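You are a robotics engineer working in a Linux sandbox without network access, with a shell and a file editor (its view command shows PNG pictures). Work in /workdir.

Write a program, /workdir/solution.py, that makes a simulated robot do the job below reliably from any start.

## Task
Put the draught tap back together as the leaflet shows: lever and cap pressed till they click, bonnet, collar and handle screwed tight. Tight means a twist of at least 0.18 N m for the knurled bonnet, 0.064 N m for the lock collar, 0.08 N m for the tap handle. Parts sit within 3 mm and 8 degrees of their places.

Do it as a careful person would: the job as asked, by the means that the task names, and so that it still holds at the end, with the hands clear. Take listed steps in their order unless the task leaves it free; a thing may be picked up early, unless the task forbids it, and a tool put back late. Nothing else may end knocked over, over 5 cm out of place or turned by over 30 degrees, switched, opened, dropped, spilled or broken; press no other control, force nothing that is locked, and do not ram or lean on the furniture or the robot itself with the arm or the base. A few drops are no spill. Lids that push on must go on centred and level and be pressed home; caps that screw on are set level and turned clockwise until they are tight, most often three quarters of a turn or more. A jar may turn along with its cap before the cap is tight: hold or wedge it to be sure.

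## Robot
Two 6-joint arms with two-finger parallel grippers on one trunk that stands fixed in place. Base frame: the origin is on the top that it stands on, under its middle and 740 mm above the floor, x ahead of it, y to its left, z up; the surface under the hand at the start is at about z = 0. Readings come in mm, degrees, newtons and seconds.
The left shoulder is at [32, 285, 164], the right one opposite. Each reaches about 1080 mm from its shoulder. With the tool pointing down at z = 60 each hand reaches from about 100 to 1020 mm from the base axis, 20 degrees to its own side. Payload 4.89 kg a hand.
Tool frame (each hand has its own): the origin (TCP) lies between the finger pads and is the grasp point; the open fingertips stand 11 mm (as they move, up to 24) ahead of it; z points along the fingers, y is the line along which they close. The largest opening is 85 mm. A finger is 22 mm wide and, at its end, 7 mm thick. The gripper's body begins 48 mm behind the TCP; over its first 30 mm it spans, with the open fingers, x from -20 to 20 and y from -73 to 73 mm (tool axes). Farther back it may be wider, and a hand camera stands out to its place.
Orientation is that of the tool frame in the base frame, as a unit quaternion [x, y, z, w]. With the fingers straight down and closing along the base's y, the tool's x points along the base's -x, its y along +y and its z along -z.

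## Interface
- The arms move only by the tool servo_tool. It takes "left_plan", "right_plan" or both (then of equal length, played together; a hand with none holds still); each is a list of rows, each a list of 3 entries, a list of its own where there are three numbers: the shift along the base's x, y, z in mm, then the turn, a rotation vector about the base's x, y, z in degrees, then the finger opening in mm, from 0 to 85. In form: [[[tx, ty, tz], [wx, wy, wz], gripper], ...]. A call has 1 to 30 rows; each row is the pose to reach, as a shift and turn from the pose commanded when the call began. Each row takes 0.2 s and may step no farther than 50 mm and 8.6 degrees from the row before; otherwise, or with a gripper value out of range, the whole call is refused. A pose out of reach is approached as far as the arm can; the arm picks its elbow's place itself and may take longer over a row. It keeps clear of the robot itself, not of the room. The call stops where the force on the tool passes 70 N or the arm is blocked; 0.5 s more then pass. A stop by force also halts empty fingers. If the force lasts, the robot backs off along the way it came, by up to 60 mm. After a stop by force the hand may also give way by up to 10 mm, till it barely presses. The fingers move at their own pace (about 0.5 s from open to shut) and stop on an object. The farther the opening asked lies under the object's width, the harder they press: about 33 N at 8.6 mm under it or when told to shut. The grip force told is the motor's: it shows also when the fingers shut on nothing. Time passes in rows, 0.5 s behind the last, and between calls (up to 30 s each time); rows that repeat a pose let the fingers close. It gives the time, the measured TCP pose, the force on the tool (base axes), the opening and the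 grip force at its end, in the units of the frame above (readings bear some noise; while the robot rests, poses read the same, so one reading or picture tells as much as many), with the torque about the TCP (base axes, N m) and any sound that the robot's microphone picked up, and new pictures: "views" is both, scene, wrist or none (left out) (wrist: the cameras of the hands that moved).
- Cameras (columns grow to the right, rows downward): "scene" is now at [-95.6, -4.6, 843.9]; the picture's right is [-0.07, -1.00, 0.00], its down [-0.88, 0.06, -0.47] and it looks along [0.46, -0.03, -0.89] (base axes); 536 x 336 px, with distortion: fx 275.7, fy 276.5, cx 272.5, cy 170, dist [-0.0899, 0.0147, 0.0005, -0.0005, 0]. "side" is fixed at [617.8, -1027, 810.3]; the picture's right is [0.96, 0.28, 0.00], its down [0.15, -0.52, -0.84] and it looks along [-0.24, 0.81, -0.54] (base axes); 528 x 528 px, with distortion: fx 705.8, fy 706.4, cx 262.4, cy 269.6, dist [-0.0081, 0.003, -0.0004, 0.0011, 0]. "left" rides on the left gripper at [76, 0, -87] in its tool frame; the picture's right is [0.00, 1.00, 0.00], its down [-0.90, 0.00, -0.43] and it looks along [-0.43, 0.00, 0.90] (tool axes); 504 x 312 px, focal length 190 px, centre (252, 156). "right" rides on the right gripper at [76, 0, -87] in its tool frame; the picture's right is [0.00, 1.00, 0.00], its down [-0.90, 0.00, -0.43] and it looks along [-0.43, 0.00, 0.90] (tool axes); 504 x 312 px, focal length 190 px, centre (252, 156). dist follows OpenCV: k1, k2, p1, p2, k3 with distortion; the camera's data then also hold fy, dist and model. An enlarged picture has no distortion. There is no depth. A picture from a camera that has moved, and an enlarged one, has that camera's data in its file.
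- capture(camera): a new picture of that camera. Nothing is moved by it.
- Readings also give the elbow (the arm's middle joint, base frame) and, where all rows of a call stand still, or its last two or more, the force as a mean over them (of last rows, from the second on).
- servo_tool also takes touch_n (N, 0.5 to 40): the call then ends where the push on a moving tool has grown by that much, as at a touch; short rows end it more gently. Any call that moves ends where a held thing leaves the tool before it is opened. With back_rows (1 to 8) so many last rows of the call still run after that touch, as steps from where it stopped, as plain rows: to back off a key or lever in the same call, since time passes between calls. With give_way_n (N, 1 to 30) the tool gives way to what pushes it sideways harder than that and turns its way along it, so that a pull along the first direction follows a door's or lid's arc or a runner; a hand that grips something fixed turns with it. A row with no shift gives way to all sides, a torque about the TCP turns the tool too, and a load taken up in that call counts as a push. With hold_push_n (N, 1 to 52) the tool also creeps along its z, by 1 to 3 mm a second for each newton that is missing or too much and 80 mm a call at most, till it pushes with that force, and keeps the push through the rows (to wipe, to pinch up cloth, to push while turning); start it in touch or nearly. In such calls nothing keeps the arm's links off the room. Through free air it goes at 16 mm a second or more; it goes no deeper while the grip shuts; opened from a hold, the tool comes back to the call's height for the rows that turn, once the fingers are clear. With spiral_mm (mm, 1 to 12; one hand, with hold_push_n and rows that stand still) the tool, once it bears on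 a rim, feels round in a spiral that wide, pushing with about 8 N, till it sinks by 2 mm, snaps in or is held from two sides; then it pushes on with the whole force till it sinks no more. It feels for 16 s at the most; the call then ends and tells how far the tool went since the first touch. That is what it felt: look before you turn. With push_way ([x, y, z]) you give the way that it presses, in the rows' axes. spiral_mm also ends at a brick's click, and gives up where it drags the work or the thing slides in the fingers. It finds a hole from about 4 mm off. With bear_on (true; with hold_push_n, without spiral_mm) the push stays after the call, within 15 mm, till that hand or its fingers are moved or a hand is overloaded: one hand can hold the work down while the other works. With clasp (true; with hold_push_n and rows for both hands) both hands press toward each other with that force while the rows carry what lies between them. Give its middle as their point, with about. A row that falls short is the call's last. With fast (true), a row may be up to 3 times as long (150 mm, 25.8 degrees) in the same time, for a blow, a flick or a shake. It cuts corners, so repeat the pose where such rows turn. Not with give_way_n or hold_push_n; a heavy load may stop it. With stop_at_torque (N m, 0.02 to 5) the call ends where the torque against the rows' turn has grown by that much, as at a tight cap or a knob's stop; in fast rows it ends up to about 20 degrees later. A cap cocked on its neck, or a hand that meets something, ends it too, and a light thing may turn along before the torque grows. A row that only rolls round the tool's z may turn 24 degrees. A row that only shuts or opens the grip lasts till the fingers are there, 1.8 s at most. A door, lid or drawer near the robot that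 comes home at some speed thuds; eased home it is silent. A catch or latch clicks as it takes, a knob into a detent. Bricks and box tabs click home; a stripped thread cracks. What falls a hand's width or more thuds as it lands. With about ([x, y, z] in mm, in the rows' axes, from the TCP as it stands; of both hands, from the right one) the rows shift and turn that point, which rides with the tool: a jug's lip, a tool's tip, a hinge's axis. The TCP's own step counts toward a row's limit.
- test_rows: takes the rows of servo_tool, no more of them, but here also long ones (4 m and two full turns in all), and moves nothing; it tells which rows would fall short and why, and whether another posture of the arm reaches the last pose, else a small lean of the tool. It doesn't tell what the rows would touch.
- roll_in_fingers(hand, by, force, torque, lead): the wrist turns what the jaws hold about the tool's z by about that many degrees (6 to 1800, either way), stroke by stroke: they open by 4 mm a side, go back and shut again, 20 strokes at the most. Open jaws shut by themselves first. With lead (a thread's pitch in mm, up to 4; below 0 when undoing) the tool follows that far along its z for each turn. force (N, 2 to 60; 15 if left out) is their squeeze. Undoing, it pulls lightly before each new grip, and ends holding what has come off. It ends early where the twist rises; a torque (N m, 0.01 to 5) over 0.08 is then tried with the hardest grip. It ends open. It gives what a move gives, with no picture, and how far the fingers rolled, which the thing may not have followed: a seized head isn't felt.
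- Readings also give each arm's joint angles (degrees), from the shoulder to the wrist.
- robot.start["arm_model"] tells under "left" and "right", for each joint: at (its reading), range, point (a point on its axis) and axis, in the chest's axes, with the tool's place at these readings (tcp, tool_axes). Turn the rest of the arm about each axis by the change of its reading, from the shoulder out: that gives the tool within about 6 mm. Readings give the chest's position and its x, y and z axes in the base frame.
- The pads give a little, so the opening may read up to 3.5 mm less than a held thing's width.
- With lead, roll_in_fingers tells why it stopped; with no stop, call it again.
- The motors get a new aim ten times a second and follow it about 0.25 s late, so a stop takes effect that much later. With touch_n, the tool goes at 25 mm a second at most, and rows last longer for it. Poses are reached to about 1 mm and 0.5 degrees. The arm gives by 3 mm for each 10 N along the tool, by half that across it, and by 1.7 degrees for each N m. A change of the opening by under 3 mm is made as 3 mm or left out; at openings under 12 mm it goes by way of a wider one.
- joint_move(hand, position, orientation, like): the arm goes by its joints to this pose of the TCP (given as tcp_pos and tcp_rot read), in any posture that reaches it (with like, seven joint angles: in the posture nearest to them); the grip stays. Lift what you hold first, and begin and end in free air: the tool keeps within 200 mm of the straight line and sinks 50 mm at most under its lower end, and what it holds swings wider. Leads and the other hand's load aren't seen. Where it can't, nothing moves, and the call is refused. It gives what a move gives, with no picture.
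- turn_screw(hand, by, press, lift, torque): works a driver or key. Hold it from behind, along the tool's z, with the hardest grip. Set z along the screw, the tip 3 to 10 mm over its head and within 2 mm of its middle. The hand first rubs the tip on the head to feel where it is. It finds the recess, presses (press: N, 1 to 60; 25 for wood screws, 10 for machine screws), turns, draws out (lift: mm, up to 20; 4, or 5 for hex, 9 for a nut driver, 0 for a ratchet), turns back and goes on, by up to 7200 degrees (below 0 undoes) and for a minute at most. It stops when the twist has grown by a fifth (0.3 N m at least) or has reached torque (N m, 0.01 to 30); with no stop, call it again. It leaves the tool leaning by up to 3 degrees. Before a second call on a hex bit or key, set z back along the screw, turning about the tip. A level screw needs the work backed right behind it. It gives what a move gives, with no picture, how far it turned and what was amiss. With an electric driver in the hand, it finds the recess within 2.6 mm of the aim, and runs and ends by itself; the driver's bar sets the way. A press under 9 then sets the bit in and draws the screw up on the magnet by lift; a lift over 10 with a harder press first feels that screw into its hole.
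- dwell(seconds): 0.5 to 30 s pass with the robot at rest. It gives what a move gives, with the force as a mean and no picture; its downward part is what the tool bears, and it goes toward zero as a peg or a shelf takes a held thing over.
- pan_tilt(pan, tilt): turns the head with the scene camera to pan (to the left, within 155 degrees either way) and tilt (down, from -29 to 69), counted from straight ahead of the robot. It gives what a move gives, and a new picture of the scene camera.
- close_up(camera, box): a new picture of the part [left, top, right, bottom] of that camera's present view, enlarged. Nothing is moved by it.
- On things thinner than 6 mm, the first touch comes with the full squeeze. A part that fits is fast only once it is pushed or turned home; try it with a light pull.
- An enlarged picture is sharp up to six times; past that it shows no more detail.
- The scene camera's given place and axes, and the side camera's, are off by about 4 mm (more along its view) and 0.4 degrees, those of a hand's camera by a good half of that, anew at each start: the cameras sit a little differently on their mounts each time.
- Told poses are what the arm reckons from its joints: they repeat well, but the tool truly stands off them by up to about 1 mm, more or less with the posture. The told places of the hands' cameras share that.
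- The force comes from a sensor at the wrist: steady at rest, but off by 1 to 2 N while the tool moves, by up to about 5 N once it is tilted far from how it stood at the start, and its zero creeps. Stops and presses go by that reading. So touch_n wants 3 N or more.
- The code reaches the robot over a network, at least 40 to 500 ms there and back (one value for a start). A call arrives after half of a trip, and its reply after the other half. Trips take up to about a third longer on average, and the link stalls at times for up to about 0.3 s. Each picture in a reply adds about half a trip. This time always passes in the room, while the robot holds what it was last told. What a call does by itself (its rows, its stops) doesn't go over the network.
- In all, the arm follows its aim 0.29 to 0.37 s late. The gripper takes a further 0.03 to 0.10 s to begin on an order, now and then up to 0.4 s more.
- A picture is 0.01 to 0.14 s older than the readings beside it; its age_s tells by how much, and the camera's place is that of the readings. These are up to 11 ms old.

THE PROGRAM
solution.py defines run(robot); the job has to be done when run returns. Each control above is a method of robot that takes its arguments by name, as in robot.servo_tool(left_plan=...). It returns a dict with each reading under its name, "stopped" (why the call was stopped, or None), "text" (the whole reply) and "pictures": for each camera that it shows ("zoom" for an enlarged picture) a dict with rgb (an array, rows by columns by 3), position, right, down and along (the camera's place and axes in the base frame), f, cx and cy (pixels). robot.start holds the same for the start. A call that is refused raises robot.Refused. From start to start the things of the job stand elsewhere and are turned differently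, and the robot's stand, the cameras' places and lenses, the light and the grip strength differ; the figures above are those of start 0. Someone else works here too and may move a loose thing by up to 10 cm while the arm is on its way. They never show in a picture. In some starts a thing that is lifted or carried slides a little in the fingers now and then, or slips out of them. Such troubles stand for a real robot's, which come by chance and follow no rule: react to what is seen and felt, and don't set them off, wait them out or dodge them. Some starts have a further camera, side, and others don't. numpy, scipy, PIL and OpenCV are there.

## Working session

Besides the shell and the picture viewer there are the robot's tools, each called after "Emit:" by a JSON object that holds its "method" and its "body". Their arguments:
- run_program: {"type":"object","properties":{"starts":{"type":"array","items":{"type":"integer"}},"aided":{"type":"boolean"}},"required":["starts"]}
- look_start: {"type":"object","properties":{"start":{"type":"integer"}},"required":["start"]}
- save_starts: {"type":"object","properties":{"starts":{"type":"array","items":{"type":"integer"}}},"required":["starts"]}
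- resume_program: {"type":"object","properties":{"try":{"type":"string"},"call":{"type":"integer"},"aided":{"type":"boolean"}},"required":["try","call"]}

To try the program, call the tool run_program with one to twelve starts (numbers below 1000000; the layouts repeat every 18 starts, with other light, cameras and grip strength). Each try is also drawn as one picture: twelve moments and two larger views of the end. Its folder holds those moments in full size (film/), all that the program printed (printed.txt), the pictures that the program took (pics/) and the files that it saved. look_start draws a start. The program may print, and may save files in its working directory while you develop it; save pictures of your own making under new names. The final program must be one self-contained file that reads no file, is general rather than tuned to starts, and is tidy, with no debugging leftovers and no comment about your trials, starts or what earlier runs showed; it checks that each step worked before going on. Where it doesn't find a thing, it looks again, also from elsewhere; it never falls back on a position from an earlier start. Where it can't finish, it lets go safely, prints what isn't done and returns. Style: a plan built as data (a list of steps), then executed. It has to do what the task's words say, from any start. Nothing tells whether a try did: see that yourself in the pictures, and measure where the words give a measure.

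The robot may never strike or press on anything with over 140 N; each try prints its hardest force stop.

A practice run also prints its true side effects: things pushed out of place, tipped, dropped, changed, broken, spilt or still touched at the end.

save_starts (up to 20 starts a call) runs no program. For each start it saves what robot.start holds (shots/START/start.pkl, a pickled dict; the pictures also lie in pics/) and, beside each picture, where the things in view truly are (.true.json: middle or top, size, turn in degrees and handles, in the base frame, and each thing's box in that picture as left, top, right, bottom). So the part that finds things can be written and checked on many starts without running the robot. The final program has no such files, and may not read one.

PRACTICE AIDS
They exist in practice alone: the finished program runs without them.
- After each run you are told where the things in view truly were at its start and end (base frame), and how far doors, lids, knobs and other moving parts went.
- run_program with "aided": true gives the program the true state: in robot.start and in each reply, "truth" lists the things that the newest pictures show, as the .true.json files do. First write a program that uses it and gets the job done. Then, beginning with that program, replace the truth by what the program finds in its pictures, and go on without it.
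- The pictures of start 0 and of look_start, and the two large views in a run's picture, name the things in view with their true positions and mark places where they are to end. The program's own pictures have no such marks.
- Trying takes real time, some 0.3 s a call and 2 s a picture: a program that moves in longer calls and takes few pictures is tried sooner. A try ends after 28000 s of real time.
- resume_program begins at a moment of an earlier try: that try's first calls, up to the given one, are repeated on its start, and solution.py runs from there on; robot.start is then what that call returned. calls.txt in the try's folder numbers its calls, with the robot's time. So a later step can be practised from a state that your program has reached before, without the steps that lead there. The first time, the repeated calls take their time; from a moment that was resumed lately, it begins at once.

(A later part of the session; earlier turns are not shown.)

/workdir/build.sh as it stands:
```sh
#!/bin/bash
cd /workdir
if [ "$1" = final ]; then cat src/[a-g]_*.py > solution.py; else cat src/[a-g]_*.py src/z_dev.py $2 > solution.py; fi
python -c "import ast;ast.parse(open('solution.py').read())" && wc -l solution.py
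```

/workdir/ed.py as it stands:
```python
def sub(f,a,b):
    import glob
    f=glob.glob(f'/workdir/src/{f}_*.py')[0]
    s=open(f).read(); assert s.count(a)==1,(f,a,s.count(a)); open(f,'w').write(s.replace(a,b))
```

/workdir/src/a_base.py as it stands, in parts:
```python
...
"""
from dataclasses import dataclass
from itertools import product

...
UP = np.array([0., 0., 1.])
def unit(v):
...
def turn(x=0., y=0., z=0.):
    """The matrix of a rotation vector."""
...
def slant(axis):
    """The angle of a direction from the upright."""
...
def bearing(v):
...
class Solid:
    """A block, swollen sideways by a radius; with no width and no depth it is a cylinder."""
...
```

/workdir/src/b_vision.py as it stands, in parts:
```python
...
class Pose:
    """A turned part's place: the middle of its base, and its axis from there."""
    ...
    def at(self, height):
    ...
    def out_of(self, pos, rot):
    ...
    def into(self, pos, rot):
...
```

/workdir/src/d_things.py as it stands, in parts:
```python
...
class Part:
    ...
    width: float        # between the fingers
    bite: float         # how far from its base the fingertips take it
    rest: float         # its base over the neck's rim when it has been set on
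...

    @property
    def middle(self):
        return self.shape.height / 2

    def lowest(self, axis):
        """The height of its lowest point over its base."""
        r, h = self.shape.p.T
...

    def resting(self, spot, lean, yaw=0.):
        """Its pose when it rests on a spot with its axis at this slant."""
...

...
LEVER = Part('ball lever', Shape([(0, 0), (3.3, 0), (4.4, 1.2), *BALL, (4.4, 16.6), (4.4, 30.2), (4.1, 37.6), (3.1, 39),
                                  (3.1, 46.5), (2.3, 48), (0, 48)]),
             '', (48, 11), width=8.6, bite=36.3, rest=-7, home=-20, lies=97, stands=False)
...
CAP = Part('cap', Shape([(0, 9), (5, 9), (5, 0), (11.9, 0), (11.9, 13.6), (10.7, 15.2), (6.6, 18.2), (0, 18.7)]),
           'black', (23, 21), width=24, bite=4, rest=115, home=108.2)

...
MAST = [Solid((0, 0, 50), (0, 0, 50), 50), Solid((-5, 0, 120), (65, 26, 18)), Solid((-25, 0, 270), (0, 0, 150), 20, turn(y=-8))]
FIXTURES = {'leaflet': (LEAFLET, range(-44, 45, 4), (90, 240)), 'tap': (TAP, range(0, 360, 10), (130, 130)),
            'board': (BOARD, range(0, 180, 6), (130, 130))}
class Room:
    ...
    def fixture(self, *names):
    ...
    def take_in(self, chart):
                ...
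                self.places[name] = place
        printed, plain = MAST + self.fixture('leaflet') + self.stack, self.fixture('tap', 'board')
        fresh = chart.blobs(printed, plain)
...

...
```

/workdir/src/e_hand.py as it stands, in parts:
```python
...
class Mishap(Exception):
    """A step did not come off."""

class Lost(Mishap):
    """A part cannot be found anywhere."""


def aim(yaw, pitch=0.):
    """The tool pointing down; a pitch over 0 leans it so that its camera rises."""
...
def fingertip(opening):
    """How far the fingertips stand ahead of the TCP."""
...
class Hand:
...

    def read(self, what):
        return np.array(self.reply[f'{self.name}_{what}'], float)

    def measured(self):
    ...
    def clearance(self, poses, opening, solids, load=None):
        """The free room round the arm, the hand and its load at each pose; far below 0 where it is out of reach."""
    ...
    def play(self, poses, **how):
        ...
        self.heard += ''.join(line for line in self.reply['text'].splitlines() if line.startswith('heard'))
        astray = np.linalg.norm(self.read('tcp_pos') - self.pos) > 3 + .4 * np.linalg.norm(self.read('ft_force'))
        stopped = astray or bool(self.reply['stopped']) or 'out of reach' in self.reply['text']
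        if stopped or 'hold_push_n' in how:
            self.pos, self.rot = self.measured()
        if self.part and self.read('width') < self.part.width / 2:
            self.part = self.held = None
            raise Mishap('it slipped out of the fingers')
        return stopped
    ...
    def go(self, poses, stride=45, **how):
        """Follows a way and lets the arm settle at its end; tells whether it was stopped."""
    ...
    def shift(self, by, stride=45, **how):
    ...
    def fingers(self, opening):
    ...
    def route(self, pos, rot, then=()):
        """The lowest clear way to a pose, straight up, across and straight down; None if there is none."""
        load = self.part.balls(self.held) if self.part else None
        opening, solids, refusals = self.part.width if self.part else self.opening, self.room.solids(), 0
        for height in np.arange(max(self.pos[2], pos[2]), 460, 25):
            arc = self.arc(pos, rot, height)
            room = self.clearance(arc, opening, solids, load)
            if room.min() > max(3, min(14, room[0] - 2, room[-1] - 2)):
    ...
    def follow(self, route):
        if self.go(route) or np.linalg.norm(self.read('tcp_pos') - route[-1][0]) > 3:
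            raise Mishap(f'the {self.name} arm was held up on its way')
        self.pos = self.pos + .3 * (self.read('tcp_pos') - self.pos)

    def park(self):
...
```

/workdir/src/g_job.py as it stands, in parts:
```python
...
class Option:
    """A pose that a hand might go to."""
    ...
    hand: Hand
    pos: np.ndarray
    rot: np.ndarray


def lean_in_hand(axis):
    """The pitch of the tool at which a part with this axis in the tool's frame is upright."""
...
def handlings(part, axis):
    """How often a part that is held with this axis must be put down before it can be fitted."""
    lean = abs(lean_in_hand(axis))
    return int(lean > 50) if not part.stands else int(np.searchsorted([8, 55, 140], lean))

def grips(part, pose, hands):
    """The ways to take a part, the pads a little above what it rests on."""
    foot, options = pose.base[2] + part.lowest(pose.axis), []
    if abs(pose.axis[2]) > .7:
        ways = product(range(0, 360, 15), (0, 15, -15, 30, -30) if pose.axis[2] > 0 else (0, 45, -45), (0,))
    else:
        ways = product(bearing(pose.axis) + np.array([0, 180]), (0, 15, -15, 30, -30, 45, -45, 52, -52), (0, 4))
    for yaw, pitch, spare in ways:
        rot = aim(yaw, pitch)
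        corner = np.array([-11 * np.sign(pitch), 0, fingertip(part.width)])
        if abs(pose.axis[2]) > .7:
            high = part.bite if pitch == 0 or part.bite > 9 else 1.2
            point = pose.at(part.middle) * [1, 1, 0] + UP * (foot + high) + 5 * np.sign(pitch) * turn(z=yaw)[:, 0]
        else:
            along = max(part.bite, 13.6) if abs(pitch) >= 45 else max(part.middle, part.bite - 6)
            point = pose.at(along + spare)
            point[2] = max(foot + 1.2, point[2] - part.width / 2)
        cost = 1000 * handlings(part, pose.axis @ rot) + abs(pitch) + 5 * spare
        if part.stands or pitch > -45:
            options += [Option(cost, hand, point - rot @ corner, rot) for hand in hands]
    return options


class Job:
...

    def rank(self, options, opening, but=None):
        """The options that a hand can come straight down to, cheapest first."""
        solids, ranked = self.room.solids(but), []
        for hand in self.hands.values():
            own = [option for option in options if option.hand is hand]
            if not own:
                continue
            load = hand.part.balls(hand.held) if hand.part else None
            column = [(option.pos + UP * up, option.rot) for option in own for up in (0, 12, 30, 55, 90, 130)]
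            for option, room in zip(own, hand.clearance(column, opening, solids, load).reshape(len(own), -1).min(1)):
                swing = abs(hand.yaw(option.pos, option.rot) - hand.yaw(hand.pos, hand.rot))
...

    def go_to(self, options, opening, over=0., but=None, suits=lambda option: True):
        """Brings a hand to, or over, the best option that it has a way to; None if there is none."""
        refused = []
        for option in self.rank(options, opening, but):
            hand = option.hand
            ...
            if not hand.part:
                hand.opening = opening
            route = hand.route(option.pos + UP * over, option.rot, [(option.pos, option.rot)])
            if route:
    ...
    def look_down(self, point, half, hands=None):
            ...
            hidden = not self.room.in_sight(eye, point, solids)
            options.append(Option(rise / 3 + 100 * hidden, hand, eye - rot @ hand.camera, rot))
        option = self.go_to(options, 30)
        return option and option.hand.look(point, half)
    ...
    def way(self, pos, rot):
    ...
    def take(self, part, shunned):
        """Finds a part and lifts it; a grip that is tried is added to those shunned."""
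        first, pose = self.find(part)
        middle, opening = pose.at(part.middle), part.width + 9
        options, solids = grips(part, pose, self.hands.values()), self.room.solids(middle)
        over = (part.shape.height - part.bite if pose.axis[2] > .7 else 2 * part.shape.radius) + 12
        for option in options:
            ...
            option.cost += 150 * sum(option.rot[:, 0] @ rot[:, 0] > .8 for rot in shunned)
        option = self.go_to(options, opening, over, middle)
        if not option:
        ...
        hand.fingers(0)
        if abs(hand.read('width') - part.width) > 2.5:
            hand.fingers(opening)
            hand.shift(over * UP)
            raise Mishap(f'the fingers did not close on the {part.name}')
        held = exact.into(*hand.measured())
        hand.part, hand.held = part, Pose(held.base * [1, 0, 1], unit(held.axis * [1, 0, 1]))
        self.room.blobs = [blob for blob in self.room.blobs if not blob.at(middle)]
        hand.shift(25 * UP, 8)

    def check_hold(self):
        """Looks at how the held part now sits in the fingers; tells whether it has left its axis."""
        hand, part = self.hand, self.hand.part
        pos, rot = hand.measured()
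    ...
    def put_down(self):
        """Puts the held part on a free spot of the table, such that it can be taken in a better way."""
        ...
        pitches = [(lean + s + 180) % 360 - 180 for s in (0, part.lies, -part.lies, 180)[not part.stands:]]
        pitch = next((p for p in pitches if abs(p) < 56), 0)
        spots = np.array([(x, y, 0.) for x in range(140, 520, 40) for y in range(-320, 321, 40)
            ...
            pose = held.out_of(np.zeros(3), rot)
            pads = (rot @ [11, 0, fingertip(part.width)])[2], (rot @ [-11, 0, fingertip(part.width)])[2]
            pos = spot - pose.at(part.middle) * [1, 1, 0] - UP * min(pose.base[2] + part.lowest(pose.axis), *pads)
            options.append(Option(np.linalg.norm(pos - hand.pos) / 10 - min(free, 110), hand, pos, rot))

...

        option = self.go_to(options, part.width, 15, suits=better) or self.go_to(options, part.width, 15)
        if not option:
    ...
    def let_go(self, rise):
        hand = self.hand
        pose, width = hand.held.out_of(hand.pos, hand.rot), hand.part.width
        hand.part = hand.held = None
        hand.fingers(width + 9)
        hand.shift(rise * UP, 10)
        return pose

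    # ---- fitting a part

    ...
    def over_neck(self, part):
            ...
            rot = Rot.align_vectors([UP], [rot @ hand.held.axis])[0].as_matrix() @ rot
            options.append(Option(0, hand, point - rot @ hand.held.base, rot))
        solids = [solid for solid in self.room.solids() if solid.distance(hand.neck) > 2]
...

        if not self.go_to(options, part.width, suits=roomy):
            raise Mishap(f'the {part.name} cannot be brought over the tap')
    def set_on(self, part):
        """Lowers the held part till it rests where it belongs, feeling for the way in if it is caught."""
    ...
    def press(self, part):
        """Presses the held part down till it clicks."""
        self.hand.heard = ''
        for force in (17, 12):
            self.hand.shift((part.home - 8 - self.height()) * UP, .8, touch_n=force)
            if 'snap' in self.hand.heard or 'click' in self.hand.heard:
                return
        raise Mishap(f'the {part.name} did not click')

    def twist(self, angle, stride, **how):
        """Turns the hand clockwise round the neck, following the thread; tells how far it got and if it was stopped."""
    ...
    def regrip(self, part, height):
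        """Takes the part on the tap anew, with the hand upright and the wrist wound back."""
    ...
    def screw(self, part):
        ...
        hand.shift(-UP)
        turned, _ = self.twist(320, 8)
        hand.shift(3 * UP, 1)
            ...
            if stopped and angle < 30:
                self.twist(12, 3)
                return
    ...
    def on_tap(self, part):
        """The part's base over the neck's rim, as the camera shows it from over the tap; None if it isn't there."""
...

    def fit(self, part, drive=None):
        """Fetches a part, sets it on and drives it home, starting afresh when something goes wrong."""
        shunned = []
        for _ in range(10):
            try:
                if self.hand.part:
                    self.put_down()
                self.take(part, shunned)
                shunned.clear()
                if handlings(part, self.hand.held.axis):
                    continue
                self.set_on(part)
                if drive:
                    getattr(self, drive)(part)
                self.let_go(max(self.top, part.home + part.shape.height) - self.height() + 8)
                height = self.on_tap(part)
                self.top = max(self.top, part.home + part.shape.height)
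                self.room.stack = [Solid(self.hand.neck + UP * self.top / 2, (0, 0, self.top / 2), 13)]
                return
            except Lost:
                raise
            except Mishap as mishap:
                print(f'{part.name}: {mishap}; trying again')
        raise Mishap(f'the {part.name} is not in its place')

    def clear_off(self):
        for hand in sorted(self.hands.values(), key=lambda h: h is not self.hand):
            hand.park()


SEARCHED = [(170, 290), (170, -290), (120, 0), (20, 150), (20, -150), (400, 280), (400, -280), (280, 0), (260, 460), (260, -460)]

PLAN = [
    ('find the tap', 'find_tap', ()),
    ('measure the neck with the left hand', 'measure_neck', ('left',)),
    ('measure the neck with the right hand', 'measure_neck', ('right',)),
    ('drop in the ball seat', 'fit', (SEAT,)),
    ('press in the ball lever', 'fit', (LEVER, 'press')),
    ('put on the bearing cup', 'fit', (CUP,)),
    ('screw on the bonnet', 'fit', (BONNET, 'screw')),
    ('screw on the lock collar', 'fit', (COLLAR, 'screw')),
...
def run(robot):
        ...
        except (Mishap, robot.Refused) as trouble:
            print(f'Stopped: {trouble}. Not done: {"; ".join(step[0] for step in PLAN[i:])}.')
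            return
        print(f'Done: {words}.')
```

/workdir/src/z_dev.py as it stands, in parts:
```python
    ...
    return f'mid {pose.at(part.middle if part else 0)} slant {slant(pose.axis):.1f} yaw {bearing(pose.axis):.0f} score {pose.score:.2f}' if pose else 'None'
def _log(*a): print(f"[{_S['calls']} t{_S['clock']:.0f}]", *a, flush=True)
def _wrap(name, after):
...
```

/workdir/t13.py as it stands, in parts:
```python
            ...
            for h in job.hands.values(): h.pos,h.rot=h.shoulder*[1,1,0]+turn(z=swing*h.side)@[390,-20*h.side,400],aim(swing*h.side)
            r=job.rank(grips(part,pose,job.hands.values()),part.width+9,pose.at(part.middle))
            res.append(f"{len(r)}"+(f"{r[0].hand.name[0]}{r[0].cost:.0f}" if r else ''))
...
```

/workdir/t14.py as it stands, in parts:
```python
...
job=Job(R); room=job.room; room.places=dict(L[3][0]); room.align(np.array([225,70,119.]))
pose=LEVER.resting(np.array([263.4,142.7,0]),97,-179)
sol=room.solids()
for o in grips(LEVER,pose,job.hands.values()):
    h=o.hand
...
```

View /workdir/v/a.png

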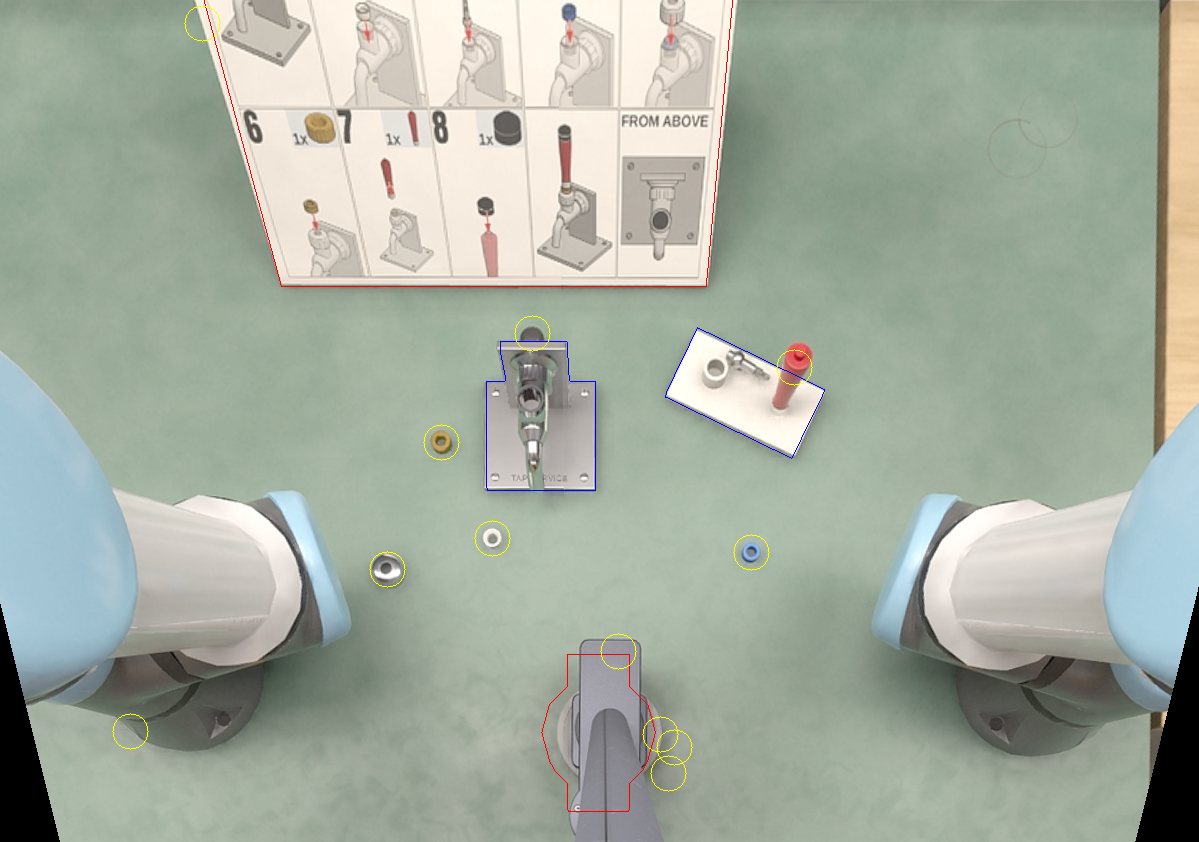

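```bash
cd /workdir && cat > e1.py <<'E'
from ed import sub
# --- things
sub('d', '''    def lowest(self, axis):''', '''    def span(self, axis):
        """Its width between the fingers, given its axis in the tool's frame."""
        return self.shape.height if abs(axis[1]) > .7 else self.width

    def lowest(self, axis):''')
sub('d', "bite=4, rest=115, home=108.2", "bite=4, rest=109.5, home=108.2")
sub('d', '''FIXTURES = {''', '''TRUNK = [Solid(s.middle, s.half, s.radius + 12, s.axes) for s in MAST] + [Solid((40, y, 90), (0, 0, 90), 75) for y in (420, -420)]
FIXTURES = {''')
sub('d', "printed, plain = MAST + self.fixture('leaflet') + self.stack,", "printed, plain = TRUNK + self.fixture('leaflet') + self.stack,")
# --- hand
sub('e', '''class Lost(Mishap):''', '''class Slip(Mishap):
    """The held part has left the fingers."""


class Lost(Mishap):''')
sub('e', '''    def read(self, what):''', '''    @property
    def gap(self):
        """How far apart the fingers are."""
        return self.part.span(self.held.axis) if self.part else self.opening

    def read(self, what):''')
sub('e', '''        astray = np.linalg.norm(self.read('tcp_pos') - self.pos) > 3 + .4 * np.linalg.norm(self.read('ft_force'))
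        stopped = astray or bool(self.reply['stopped']) or 'out of reach' in self.reply['text']
''', '''        stopped = bool(self.reply['stopped']) or 'out of reach' in self.reply['text']
''')
sub('e', '''        if self.part and self.read('width') < self.part.width / 2:
            self.part = self.held = None
            raise Mishap('it slipped out of the fingers')''', '''        if self.part and self.read('width') < self.gap / 2:
            self.part = self.held = None
            raise Slip('it slipped out of the fingers')''')
sub('e', '''        opening, solids, refusals = self.part.width if self.part else self.opening, self.room.solids(), 0
''', '''        solids, refusals = self.room.solids(), 0
''')
sub('e', "room = self.clearance(arc, opening, solids, load)", "room = self.clearance(arc, self.gap, solids, load)")
sub('e', '''        if self.go(route) or np.linalg.norm(self.read('tcp_pos') - route[-1][0]) > 3:
            raise Mishap(f'the {self.name} arm was held up on its way')
        self.pos = self.pos + .3 * (self.read('tcp_pos') - self.pos)
''', '''        for poses in (route, route[-1:]):
            if self.go(poses):
                break
            off = self.read('tcp_pos') - self.pos
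            if np.linalg.norm(off) < 1.5:
                self.pos = self.pos + .3 * off
                return
            self.pos, self.rot = self.measured()
        raise Mishap(f'the {self.name} arm was held up on its way')
''')
# --- job
sub('g', '''    pos: np.ndarray
    rot: np.ndarray
''', '''    pos: np.ndarray
    rot: np.ndarray
    gap: float
''')
sub('g', '''    lean = abs(lean_in_hand(axis))
    return''', '''    lean = 90 if abs(axis[1]) > .7 else abs(lean_in_hand(axis))
    return''')
sub('g', '''    foot, options = pose.base[2] + part.lowest(pose.axis), []
    if abs(pose.axis[2]) > .7:
        ways = product(range(0, 360, 15), (0, 15, -15, 30, -30) if pose.axis[2] > 0 else (0, 45, -45), (0,))
    else:
        ways = product(bearing(pose.axis) + np.array([0, 180]), (0, 15, -15, 30, -30, 45, -45, 52, -52), (0, 4))
    for yaw, pitch, spare in ways:
        rot = aim(yaw, pitch)
        corner = np.array([-11 * np.sign(pitch), 0, fingertip(part.width)])
        if abs(pose.axis[2]) > .7:
            high = part.bite if pitch == 0 or part.bite > 9 else 1.2
            point = pose.at(part.middle) * [1, 1, 0] + UP * (foot + high) + 5 * np.sign(pitch) * turn(z=yaw)[:, 0]
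        else:
            along = max(part.bite, 13.6) if abs(pitch) >= 45 else max(part.middle, part.bite - 6)
            point = pose.at(along + spare)
            point[2] = max(foot + 1.2, point[2] - part.width / 2)
        cost = 1000 * handlings(part, pose.axis @ rot) + abs(pitch) + 5 * spare
        if part.stands or pitch > -45:
            options += [Option(cost, hand, point - rot @ corner, rot) for hand in hands]
    return options
''', '''    foot, ways = pose.base[2] + part.lowest(pose.axis), []

    def astride(yaws, pitches, high):
        for yaw, pitch in product(yaws, pitches):
            point = pose.at(part.middle) * [1, 1, 0] + UP * (foot + (high if pitch == 0 or high > 9 else 1.2))
            ways.append((yaw, pitch, point + 5 * np.sign(pitch) * turn(z=yaw)[:, 0], 0))

    if abs(pose.axis[2]) > .7:
        astride(range(0, 360, 15), (0, 15, -15, 30, -30) if pose.axis[2] > 0 else (0, 45, -45), part.bite)
    else:
        pitches = (0, 15, -15, 30, -30, 45, 52) + (-45, -52) * part.stands
        for yaw, pitch, spare in product(bearing(pose.axis) + np.array([0, 180]), pitches, (0, 4)):
            point = pose.at(spare + (max(part.bite, 13.6) if abs(pitch) >= 45 else max(part.middle, part.bite - 6)))
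            ways.append((yaw, pitch, np.r_[point[:2], max(foot + 1.2, point[2] - part.width / 2)], 5 * spare))
        if not part.stands:
            astride(bearing(pose.axis) + np.array([90, 270]), (0, 15, -15), 1.2)
    options = []
    for yaw, pitch, point, extra in ways:
        rot = aim(yaw, pitch)
        span = part.span(pose.axis @ rot)
        cost = 1000 * handlings(part, pose.axis @ rot) + abs(pitch) + extra + span
        pos = point - rot @ [-11 * np.sign(pitch), 0, fingertip(span)]
        options += [Option(cost, hand, pos, rot, span + 9) for hand in hands]
    return options
''')
sub('g', '''    def rank(self, options, opening, but=None):''', '''    def rank(self, options, but=None):''')
sub('g', '''        for hand in self.hands.values():
            own = [option for option in options if option.hand is hand]
            if not own:
                continue
''', '''        for hand, gap in dict.fromkeys((option.hand, option.gap) for option in options):
            own = [option for option in options if option.hand is hand and option.gap == gap]
''')
sub('g', "hand.clearance(column, opening, solids, load)", "hand.clearance(column, gap, solids, load)")
sub('g', "def go_to(self, options, opening, over=0.,", "def go_to(self, options, over=0.,")
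sub('g', "self.rank(options, opening, but)", "self.rank(options, but)")
sub('g', "hand.opening = opening\n            route", "hand.opening = option.gap\n            route")
sub('g', '''eye - rot @ hand.camera, rot))
        option = self.go_to(options, 30)''', '''eye - rot @ hand.camera, rot, 30))
        option = self.go_to(options)''')
sub('g', '''        middle, opening = pose.at(part.middle), part.width + 9
        options, solids = grips(part, pose, self.hands.values()), self.room.solids(middle)
''', '''        middle = pose.at(part.middle)
        floor = max(self.room.floor(point)[2] for point in (middle, pose.at(part.bite)))
        rough = part.resting(np.r_[middle[:2], floor], slant(pose.axis), bearing(pose.axis))
        options, solids = grips(part, rough, self.hands.values()), self.room.solids(middle)
''')
sub('g', "option = self.go_to(options, opening, over, middle)", "option = self.go_to(options, over, middle)")
sub('g', '''        if abs(hand.read('width') - part.width) > 2.5:
            hand.fingers(opening)
            hand.shift(over * UP)
            raise Mishap(f'the fingers did not close on the {part.name}')
        held = exact.into(*hand.measured())
        hand.part, hand.held = part, Pose(held.base * [1, 0, 1], unit(held.axis * [1, 0, 1]))
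''', '''        held = exact.into(*hand.measured())
        if not -3.6 < hand.read('width') - part.span(held.axis) < 2.5:
            hand.fingers(option.gap)
            hand.shift(over * UP)
            raise Mishap(f'the fingers did not close on the {part.name}')
        axis = held.axis if abs(held.axis[1]) > .7 else unit(held.axis * [1, 0, 1])
        hand.part, hand.held = part, Pose(held.at(part.middle) * [1, 0, 1] - part.middle * axis, axis)
''')
sub('g', "pitch = next((p for p in pitches if abs(p) < 56), 0)", "pitch = next((p for p in pitches if abs(p) < 56 and abs(held.axis[1]) < .7), 0)")
sub('g', '''            pads = (rot @ [11, 0, fingertip(part.width)])[2], (rot @ [-11, 0, fingertip(part.width)])[2]
''', '''            pads = [(rot @ [x, 0, fingertip(hand.gap)])[2] for x in (11, -11)]
''')
sub('g', "- min(free, 110), hand, pos, rot))", "- min(free, 110), hand, pos, rot, hand.gap))")
sub('g', "self.go_to(options, part.width, 15, suits=better) or self.go_to(options, part.width, 15)", "self.go_to(options, 15, suits=better) or self.go_to(options, 15)")
sub('g', '''        pose, width = hand.held.out_of(hand.pos, hand.rot), hand.part.width
        hand.part = hand.held = None
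        hand.fingers(width + 9)
''', '''        pose, gap = hand.held.out_of(hand.pos, hand.rot), hand.gap
        hand.part = hand.held = None
        hand.fingers(gap + 9)
''')
sub('g', "Option(0, hand, point - rot @ hand.held.base, rot))", "Option(0, hand, point - rot @ hand.held.base, rot, hand.gap))")
sub('g', "self.go_to(options, part.width, suits=roomy)", "self.go_to(options, suits=roomy)")
sub('g', '''        self.hand.heard = ''
        for force in (17, 12):
            self.hand.shift((part.home - 8 - self.height()) * UP, .8, touch_n=force)
            if 'snap' in self.hand.heard or 'click' in self.hand.heard:
                return
''', '''        hand = self.hand
        hand.heard = ''
        for beyond in (7, 10):
            hand.shift((part.home - beyond - self.height()) * UP, 3.5, touch_n=25)
            hand.go([hand.measured()])
            if 'snap' in hand.heard or 'click' in hand.heard:
                return
''')
sub('g', "turned, _ = self.twist(320, 8)", "turned, _ = self.twist(320, 8, stop_at_torque=limit)")
sub('g', "self.twist(12, 3)", "self.twist(20, 3)")
s=open('src/g_job.py').read()
a=s.index('    def fit(self, part, drive=None):'); b=s.index('SEARCHED = ')
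s=s[:a]+'''    def fit(self, part, drive=None):
        """Fetches a part, sets it on, drives it home and looks at it there, mending whatever goes wrong on the way."""
        shunned, brought, driven = [], False, False
        top = max(self.top, part.home + part.shape.height)
        for _ in range(14):
            try:
                if self.hand.part:
                    brought = False
                    self.put_down()
                height = self.on_tap(part) if brought else None
                if height is None:
                    brought = driven = False
                    self.take(part, shunned)
                    shunned.clear()
                    if handlings(part, self.hand.held.axis):
                        continue
                    brought = True
                    self.set_on(part)
                elif (driven or not drive) and height < part.home + 3:
                    self.top, self.room.stack = top, [Solid(self.hand.neck + UP * top / 2, (0, 0, top / 2), 13)]
                    return
                else:
                    self.regrip(part, height)
                if drive:
                    getattr(self, drive)(part)
                driven = True
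                self.let_go(top - self.height() + 8)
            except Lost:
                raise
            except Mishap as mishap:
                if isinstance(mishap, Slip):
                    self.last_seen[part.name] = self.hand.pos * [1, 1, 0]
                print(f'{part.name}: {mishap}; trying again')
        raise Mishap(f'the {part.name} is not in its place')

    def clear_off(self):
        for hand in sorted(self.hands.values(), key=lambda h: h is not self.hand):
            hand.park()

    def give_up(self):
        """Puts down what is held and moves the hands away, as far as that can be done."""
        for action in [self.put_down] * bool(self.hand.part) + [self.clear_off]:
            with suppress(Mishap, self.robot.Refused):
                action()


'''+s[b:]
s=s.replace('''PLAN[i:])}.')
            return''','''PLAN[i:])}.')
            job.give_up()
            return''')
open('src/g_job.py','w').write(s)
sub('a', "from dataclasses import dataclass\n", "from contextlib import suppress\nfrom dataclasses import dataclass\n")
sub('z', '''def _log(*a): print(f"[{_S['calls']} t{_S['clock']:.0f}]", *a, flush=True)''', '''import builtins as _b
def _log(*a):
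    with open('log.txt', 'a') as f: _b.print(f"[{_S['calls']} t{_S['clock']:.0f}]", *a, file=f)
def print(s):
    _log('>>', s)
    if not s.startswith('Done') or 'clear' in s: _b.print(s[:110])''')
E
python e1.py && ./build.sh dev && cat > lg.sh <<'E'
#!/bin/bash
d=$(ls -d runs/*start$1 | tail -1); cut -c1-${3:-150} $d/log.txt | grep -v ">> Done\|twist 320 False" | sed -n "${2:-1,200}p"
E
sed -i 's/r=job.rank(grips(part,pose,job.hands.values()),part.width+9,pose.at(part.middle))/r=job.rank(grips(part,pose,job.hands.values()),pose.at(part.middle))/' t13.py
cat >> t14.py <<'E'
E
python - <<'E'
import re
s=open('/workdir/t14.py').read()
s=s[:s.index('for o in grips')]+'''for o in job.rank(grips(LEVER,pose,job.hands.values()))[:8]:
    h=o.hand
    col=[(o.pos+UP*u,o.rot) for u in (0,12,30,55,90,130)]
    print(h.name,round(o.cost),o.gap,'x',np.round(o.rot[:,0],2)*100,np.array([h.clearance(col,o.gap,[s]).min() for s in sol]))
'''
open('/workdir/t14.py','w').write(s)
E
python t14.py
```

```text
1356 solution.py
left 1063 57.0 x [ -2.  97. -26.] [22. 22. 22. 22.  2.  9. 22. 22. 22. 22. 22. 22.]
left 1061 17.6 x [-62.  -1.  79.] [27. 27. 27.  9.  1.  1. 17. 27. 27. 27. 27. 27.]
left 1063 57.0 x [  2. -97.  26.] [22. 22. 22. 22.  2.  2.  9. 22. 10. 22. 22. 22.]
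right 1063 57.0 x [ -2.  97. -26.] [20. 20. 20. 20.  2.  9. 20. 20. 20. 20. 20. 20.]
right 1061 17.6 x [-62.  -1.  79.] [27. 27. 27.  8.  1.  1. 17. 27. 27. 27. 27. 27.]
right 1063 57.0 x [  2. -97.  26.] [20. 20. 20. 20.  2.  2.  9. 20. 10. 20. 20. 20.]
```

Emit:
{"method": "run_program", "body": {"starts": [37,39,40,45], "aided": true}}

```text
start 37: the program ran to its end; ended at 209 s after 144 calls; force stops 0; side effects: none; picture: runs/032_start37/film.png
truly, at the start (base frame, mm): ball seat middle [196.0, 117.0, 5.0], turned 62.0 degrees; bearing cup middle [184.0, -139.0, 5.0], turned 170.0 degrees; ball lever middle [361.0, -133.0, 16.0], turned 177.0 degrees; knurled bonnet middle [163.0, 219.0, 9.0], turned -81.0 degrees; lock collar middle [292.0, 168.0, 5.0], turned -37.0 degrees; tap handle middle [324.0, -164.0, 58.0], turned -115.0 degrees; handle cap middle [388.0, 78.0, 10.0], turned 176.0 degrees; tap leaflet middle [542.0, 116.0, 133.0], turned -90.0 degrees; drying board middle [339.0, -132.0, 14.0], turned -115.0 degrees
truly, at the end (base frame, mm): ball seat middle [275.0, 70.0, 104.0], turned 64.0 degrees; bearing cup middle [184.0, -139.0, 5.0], turned 170.0 degrees; ball lever middle [361.0, -133.0, 16.0], turned 177.0 degrees; knurled bonnet middle [163.0, 219.0, 9.0], turned -81.0 degrees; lock collar middle [292.0, 168.0, 5.0], turned -37.0 degrees; tap handle middle [324.0, -164.0, 58.0], turned -115.0 degrees; handle cap middle [388.0, 78.0, 10.0], turned 176.0 degrees; tap leaflet middle [542.0, 116.0, 133.0], turned -90.0 degrees
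ball lever: no hand can get at the ball lever; trying again
ball lever: no hand can get at the ball lever; trying again
ball lever: no hand can get at the ball lever; trying again
ball lever: no hand can get at the ball lever; trying again
ball lever: no hand can get at the ball lever; trying again
ball lever: no hand can get at the ball lever; trying again
ball lever: no hand can get at the ball lever; trying again
ball lever: no hand can get at the ball lever; trying again
ball lever: no hand can get at the ball lever; trying again
ball lever: no hand can get at the ball lever; trying again
ball lever: no hand can get at the ball lever; trying again
ball lever: no hand can get at the ball lever; trying again
ball lever: no hand can get at the ball lever; trying again
ball lever: no hand can get at the ball lever; trying again
Stopped: the ball lever is not in its place. Not done: press in the ball lever; put on the bearing cup; screw

start 39: the program ran to its end; ended at 640 s after 335 calls; force stops 0; side effects: none; picture: runs/032_start39/film.png
truly, at the start (base frame, mm): ball seat middle [179.0, 209.0, 5.0], turned 141.0 degrees; bearing cup middle [188.0, -27.0, 5.0], turned -35.0 degrees; ball lever middle [264.0, 142.0, 6.0], turned -87.0 degrees; knurled bonnet middle [-30.0, 160.0, 9.0], turned 137.0 degrees; lock collar middle [324.0, 216.0, 5.0], turned -63.0 degrees; tap handle middle [214.0, -172.0, 58.0], turned -72.0 degrees; handle cap middle [49.0, -115.0, 10.0], turned -50.0 degrees; tap leaflet middle [524.0, 142.0, 133.0], turned -94.0 degrees
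truly, at the end (base frame, mm): ball seat middle [225.0, 70.0, 104.0], turned 113.0 degrees; bearing cup middle [225.0, 70.0, 119.0], turned -60.0 degrees; ball lever middle [225.0, 70.0, 122.0], turned 40.0 degrees; knurled bonnet middle [225.0, 70.0, 118.0], turned 12.0 degrees; lock collar middle [225.0, 70.0, 134.0], turned -76.0 degrees; tap handle middle [225.0, 70.0, 186.0], turned -20.0 degrees; handle cap middle [225.0, 70.0, 236.0], turned -54.0 degrees; tap leaflet middle [524.0, 142.0, 133.0], turned -94.0 degrees
Done: move the hands clear.

start 40: the program ran to its end; ended at 581 s after 340 calls; force stops 0; side effects: none; picture: runs/032_start40/film.png
truly, at the start (base frame, mm): ball seat middle [409.0, -15.0, 5.0], turned 137.0 degrees; bearing cup middle [451.0, -60.0, 5.0], turned 111.0 degrees; ball lever middle [419.0, 155.0, 6.0], turned 123.0 degrees; knurled bonnet middle [131.0, 135.0, 9.0], turned 56.0 degrees; lock collar middle [318.0, 186.0, 5.0], turned 80.0 degrees; tap handle middle [409.0, -197.0, 58.0], turned -100.0 degrees; handle cap middle [223.0, 62.0, 10.0], turned -129.0 degrees; tap leaflet middle [609.0, 48.0, 133.0], turned -80.0 degrees; drying board middle [415.0, -163.0, 14.0], turned -100.0 degrees
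truly, at the end (base frame, mm): ball seat middle [325.0, 20.0, 104.0], turned 136.0 degrees; bearing cup middle [325.0, 20.0, 119.0], turned 98.0 degrees; ball lever middle [325.0, 20.0, 122.0], turned 18.0 degrees; knurled bonnet middle [325.0, 20.0, 118.0], turned 151.0 degrees; lock collar middle [325.0, 20.0, 134.0], turned 71.0 degrees; tap handle middle [325.0, 20.0, 187.0], turned -44.0 degrees; handle cap middle [325.0, 20.0, 236.0], turned -125.0 degrees
bonnet: the bonnet is no longer as it was seen; trying again
Done: move the hands clear.

start 45: the program ran to its end; ended at 641 s after 360 calls; force stops 0; side effects: none; picture: runs/032_start45/film.png
truly, at the start (base frame, mm): ball seat middle [310.0, -151.0, 5.0], turned -109.0 degrees; bearing cup middle [180.0, -105.0, 5.0], turned 61.0 degrees; ball lever middle [293.0, -61.0, 12.0], turned -142.0 degrees; knurled bonnet middle [435.0, 139.0, 9.0], turned -13.0 degrees; lock collar middle [435.0, 71.0, 5.0], turned -21.0 degrees; tap handle middle [464.0, -245.0, 58.0], turned -60.0 degrees; handle cap middle [189.0, 67.0, 10.0], turned -48.0 degrees; tap leaflet middle [617.0, 119.0, 133.0], turned -94.0 degrees; drying board middle [446.0, -215.0, 14.0], turned -60.0 degrees
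truly, at the end (base frame, mm): ball seat middle [325.0, -30.0, 103.0], turned -112.0 degrees; bearing cup middle [325.0, -30.0, 119.0], turned 33.0 degrees; ball lever middle [325.0, -30.0, 122.0], turned 152.0 degrees; knurled bonnet middle [325.0, -30.0, 118.0], turned 147.0 degrees; lock collar middle [325.0, -30.0, 134.0], turned -35.0 degrees; tap handle middle [325.0, -30.0, 186.0], turned -11.0 degrees; handle cap middle [325.0, -30.0, 236.0], turned -48.0 degrees; drying board middle [446.0, -215.0, 14.0], turned -60.0 degrees
ball lever: no hand can get at the ball lever; trying again
ball lever: no hand can get at the ball lever; trying again
Done: move the hands clear.
```

```bash
cd /workdir; ./lg.sh 37 10,18 170; echo; ./lg.sh 45 1,200 150
```

```text
[74 t120]   push 3.5 True h -3.77  F [-0.1  0.   0.1] Tz 0.01 w 16.9 gf 23.9
[74 t120] set on -3.77 (rest -4.0) off [ 0.22 -0.45] F [-0.1  0.   0.1] Tz 0.01 w 16.9 gf 23.9
[79 t125] on_tap 0.3 true (array([275.,  70., 104.]), 0, 64.0) score 0.60 off [0.53 0.03] slant 0.0
[86 t138] pick_out ball lever [-35.96 -55.78   0.5 ] 28 None
[89 t142] scan [-35.96 -55.78   9.  ] 7
[90 t142]    ! test_rows right hand would fall short: row 2 (row 2: the arm would meet the robot's body; short by 65.0 mm and 14.0 degrees; another posture of the arm rea
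[93 t148] pick_out ball lever [ 341.33 -131.16   10.5 ] 62 None
[96 t152] scan [385.33  70.84   0.  ] 7
[99 t155] pick_out ball lever [298.83  70.84   8.5 ] 62 mid [338.99  79.75  15.31] slant 93.3 yaw -89 score 0.32

[9 t7] survey {'leaflet': (array([518.5, 130.5]), np.float64(-4.0)), 'tap': (array([314.5, -25.5]), np.float64(0.0)), 'board': (array([ 438.5, -209.5]
[31 t47] neck left [324.61 -30.26 118.9 ] mount [ 3.28  0.28 -3.91 -0.11 -0.17  0.03]
[54 t83] neck right [324.81 -30.04 118.8 ] mount [ 0.62  3.36 -4.39 -0.01 -0.04  0.12]
[57 t86] pick_out ball seat [ 311.55 -149.84   -0.5 ] 28 mid [ 310.07 -150.69    6.25] slant 1.3 yaw -0 score 0.68
[60 t88] pin_down mid [ 309.89 -150.99    4.6 ] slant 0.0 yaw -7 score 0.64
[64 t95] took right yaw 180 lean 0 [-0.66  0.   27.8 ] F [-0.3  0.7 -1.1] Tz -0.01 w 17.3 gf 41.0
[67 t98] in_fingers shift [-0.    0.    0.14] lean 0.0 score 0.49
[67 t98]    true-est [0.13 0.25 0.36] tilt 0
[68 t101]   push 4 False h -1.54  F [-0.1  0.1  0.8] Tz 0.01 w 17.3 gf 40.6
[69 t103]   push 3.5 True h -3.54  F [-0.5  0.7  0.7] Tz 0.01 w 17.3 gf 40.7
[69 t103] set on -3.54 (rest -4.0) off [-0.01  0.41] F [-0.5  0.7  0.7] Tz 0.01 w 17.3 gf 40.7
[74 t108] on_tap 1.33 true (array([325., -30., 104.]), 0, -112.0) score 0.63 off [ 0.04 -0.35] slant 0.1
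[77 t112] pick_out ball lever [ 448.81 -214.04    9.5 ] 62 None
[80 t115] scan [434.81 -30.04   0.  ] 7
[83 t119] pick_out ball lever [348.31 -30.04   7.5 ] 62 mid [379.48 -12.4   11.6 ] slant 96.9 yaw -89 score 0.31
[83 t119] >> ball lever: no hand can get at the ball lever; trying again
[86 t124] pick_out ball lever [379.48 -12.4    7.5 ] 28 mid [374.26  15.2   13.36] slant 95.7 yaw -180 score 0.23
[86 t124] >> ball lever: no hand can get at the ball lever; trying again
[89 t128] pick_out ball lever [374.26  15.2    7.5 ] 28 None
[92 t130] pick_out ball lever [374.26  15.2    7.5 ] 28 None
[95 t134] scan [374.26  15.2   13.36] 8
[98 t138] pick_out ball lever [281.98 -66.13  -0.5 ] 28 mid [293.48 -61.13   6.46] slant 96.9 yaw -159 score 0.29
[101 t142] pin_down mid [292.68 -61.23  10.18] slant 111.9 yaw -159 score 0.51
[105 t150] took right yaw 201 lean -60 [23.77  0.   39.14] F [0.2 0.2 0.4] Tz -0.12 w 8.4 gf 40.7
[111 t167] put down [ 309.2 -176.1   56. ]
[114 t170] pick_out ball lever [ 299.73 -159.87   -0.5 ] 28 mid [ 294.81 -162.3     4.5 ] slant 97.0 yaw -53 score 0.47
[117 t175] pin_down mid [ 295.34 -162.84    4.88] slant 97.0 yaw -53 score 0.49
[121 t183] took right yaw -53 lean -45 [16.77  0.   47.52] F [ 0.3 -0.8 -0.4] Tz 0.00 w 8.4 gf 41.3
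[124 t188] in_fingers shift [1.22 0.   1.22] lean 0.0 score 0.43
[124 t188]    true-est [ 0.19 -0.3  -1.81] tilt 1
[125 t191]   push 4 False h -4.44  F [-0.1  0.7  0.5] Tz -0.08 w 8.4 gf 41.1
[126 t193]   push 3.5 True h -8.02  F [ 0.1 -0.5  1.6] Tz -0.03 w 8.4 gf 41.1
[126 t193] set on -8.02 (rest -7.0) off [0.27 0.05] F [ 0.1 -0.5  1.6] Tz -0.03 w 8.4 gf 41.1
[127 t195]    ! servo_tool heard: snap
[127 t195]   push 25 False h -20.65 heard: snap F [-0.4 -1.5 17. ] Tz -0.07 w 8.4 gf 41.1
[133 t203] on_tap -0.4 true (array([325., -30., 123.]), 1, 174.0) score 0.52 off [ 0.11 -0.19] slant 0.5
[136 t207] pick_out bearing cup [ 183.45 -104.54   -0.5 ] 28 mid [ 179.64 -105.43    5.23] slant 0.5 yaw 81 score 0.69
[139 t209] pin_down mid [ 179.94 -105.38    4.22] slant 0.0 yaw 101 score 0.59
[143 t216] took right yaw -75 lean 0 [ 0.18  0.   28.58] F [-0.8  0.2 -0.8] Tz -0.01 w 16.7 gf 41.1
[146 t219] in_fingers shift [ 0.    0.   -0.58] lean 0.0 score 0.46
[146 t219]    true-est [-0.01 -0.57  0.5 ] tilt 0
[147 t224]   push 4 False h 0.21 heard: snap F [-0.3 -0.4  0.4] Tz 0.00 w 16.7 gf 40.6
[148 t227]   push 3.5 True h -3.20 heard: snap F [-0.3  0.   0. ] Tz 0.00 w 16.7 gf 40.6
[148 t227] set on -3.20 (rest -3.0) off [0.18 0.07] F [-0.3  0.   0. ] Tz 0.00 w 16.7 gf 40.6
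[153 t232] on_tap -0.27 true (array([325., -30., 120.]), 0, 55.0) score 0.53 off [0.25 0.39] slant 0.1
[159 t245] pick_out bonnet [435.13 141.55  -0.5 ] 28 mid [434.72 138.91   8.57] slant 1.5 yaw 109 score 0.37
[162 t248] pin_down mid [434.38 139.14   8.55] slant 0.0 yaw -44 score 0.50
[166 t255] took left yaw 120 lean 0 [ 0.29 -0.   24.95] F [-0.2 -0.2 -0.5] Tz -0.01 w 30.0 gf 41.0
[169 t258] in_fingers shift [ 0.    0.   -0.09] lean 0.0 score 0.46
[169 t258]    true-est [-0.19 -0.3  -0.26] tilt 0
[170 t263]   push 4 False h 0.04  F [-0.1  0.1 -0.3] Tz 0.01 w 30.0 gf 41.3
[171 t266]   push 3.5 True h -3.46  F [ 0.5 -0.3  0.5] Tz 0.00 w 30.0 gf 40.9
[171 t266] set on -3.46 (rest -2.5) off [0.41 0.6 ] F [ 0.5 -0.3  0.5] Tz 0.00 w 30.0 gf 40.9
[197 t334]   twist 21 True h -8.5 F [1.1 0.9 0. ] Tz -0.22 w 29.3 gf 40.9 
[202 t340]   twist 0 True h -9.6 F [ 0.6 -0.1  0.2] Tz -0.19 w 29.6 gf 40.5 
[203 t342]   twist 20 False h -9.7 F [-0.3 -0.6  0.3] Tz 0.23 w 29.6 gf 40.1 
[208 t347] on_tap -1.05 true (array([325., -30., 118.]), 0, 155.0) score 0.57 off [0.1 0.3] slant 0.2
[214 t359] pick_out lock collar [ 448.81 -214.04    9.5 ] 62 None
[217 t363] scan [434.81 -30.04   0.  ] 6
[220 t367] pick_out lock collar [348.31 -30.04   7.5 ] 62 None
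[228 t375] survey {'leaflet': (array([528.81, 125.96]), np.float64(-4.0)), 'tap': (array([324.81, -30.04]), np.float64(0.0)), 'board': (array([ 448.81
[232 t384] pick_out lock collar [423.71  73.34  -0.5 ] 28 mid [434.64  70.37   4.76] slant 1.4 yaw -158 score 0.70
[235 t387] pin_down mid [434.7   70.48   4.13] slant 0.0 yaw -57 score 0.67
[239 t394] took left yaw 120 lean 0 [ 0.03  0.   25.67] F [ 0.2 -0.4 -0.2] Tz -0.01 w 19.6 gf 41.1
[242 t396] in_fingers shift [-0.   -0.    0.72] lean 0.0 score 0.56
[242 t396]    true-est [-0.36  0.02 -0.79] tilt 1
[243 t400]   push 4 False h 19.01  F [ 0.2 -0.1  0.4] Tz 0.00 w 19.6 gf 40.9
[244 t402]   push 3.5 True h 15.61  F [0.8 0.1 0.2] Tz 0.02 w 19.6 gf 40.9
[244 t402] set on 15.61 (rest 16.8) off [0.43 0.78] F [0.8 0.1 0.2] Tz 0.02 w 19.6 gf 40.9
[266 t459]   twist 166 True h 11.4 F [0.6 0.9 0.4] Tz -0.07 w 19.6 gf 40.8 
[271 t468]   twist 8 True h 10.6 F [ 0.9 -0.2  0.2] Tz -0.08 w 19.6 gf 40.8 
[272 t470]   twist 20 False h 10.6 F [ 0.1 -0.1  0.2] Tz 0.10 w 19.9 gf 40.7 
[277 t474] on_tap -0.79 true (array([325., -30., 134.]), 0, -27.0) score 0.65 off [ 0.04 -0.18] slant 0.0
[283 t486] pick_out handle [ 462.25 -242.79    9.5 ] 28 mid [ 463.41 -245.09   57.91] slant 0.3 yaw -38 score 0.56
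[286 t489] pin_down mid [ 463.59 -245.36   58.09] slant 0.0 yaw -17 score 0.40
[290 t498] took right yaw -120 lean 0 [-0.34  0.   78.81] F [ 0.7 -0.6 -1. ] Tz -0.03 w 22.8 gf 40.8
[295 t510] in_fingers shift [-0.01  0.    0.77] lean 0.0 score 0.37
[295 t510]    true-est [-0.05  0.13 -0.68] tilt 0
[296 t513]   push 4 False h 29.12 heard: snap F [-0.2 -0.2  0.2] Tz 0.02 w 22.8 gf 40.8
[297 t515]   push 3.5 True h 26.32 heard: snap F [ 1.2 -0.8  0. ] Tz 0.00 w 22.8 gf 40.8
[297 t515] set on 26.32 (rest 27.2) off [0.45 0.3 ] F [ 1.2 -0.8  0. ] Tz 0.00 w 22.8 gf 40.8
[323 t581]   twist 102 True h 20.1 F [-0.8  0.4  0.7] Tz -0.04 w 22.8 gf 41.0 
[327 t588]   twist 8 True h 19.3 F [-0.4 -1.1  0. ] Tz -0.14 w 22.8 gf 41.2 
[328 t590]   twist 20 False h 19.2 F [-0.6 -0.1 -0.1] Tz 0.28 w 22.8 gf 41.1 
[333 t597] on_tap -0.95 true (array([325., -30., 186.]), 0, -11.0) score 0.49 off [ 0.26 -0.18] slant 0.2
[339 t610] pick_out cap [183.26  70.02  -0.5 ] 28 mid [188.8   66.43   7.95] slant 0.8 yaw -123 score 0.72
[342 t612] pin_down mid [189.08  66.65   9.26] slant 0.0 yaw -73 score 0.48
[346 t620] took left yaw 75 lean 0 [-0.37  0.   27.59] F [-0.2 -0.4  0. ] Tz -0.02 w 23.9 gf 40.7
[349 t623] in_fingers shift [-0.    0.    0.01] lean 0.0 score 0.42
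[349 t623]    true-est [-0.45 -0.23 -0.45] tilt 0
[350 t626]   push 4 False h 112.10  F [-0.1 -0.3  0.6] Tz 0.00 w 23.9 gf 41.0
[351 t628]   push 3.5 True h 108.70  F [0.2 0.1 1.7] Tz 0.01 w 23.9 gf 40.8
[351 t628] set on 108.70 (rest 109.5) off [ 0.34 -0.21] F [0.2 0.1 1.7] Tz 0.01 w 23.9 gf 40.8
[352 t630]    ! servo_tool heard: snap
[352 t630]   push 25 False h 107.40 heard: snap F [ 0.8  2.7 15.4] Tz 0.01 w 23.9 gf 40.9
[358 t636] on_tap -1.0 true (array([325., -30., 236.]), 0, -48.0) score 0.61 off [0.42 0.22] slant 1.2
[360 t641] real 508 s, cpu 22 s
```

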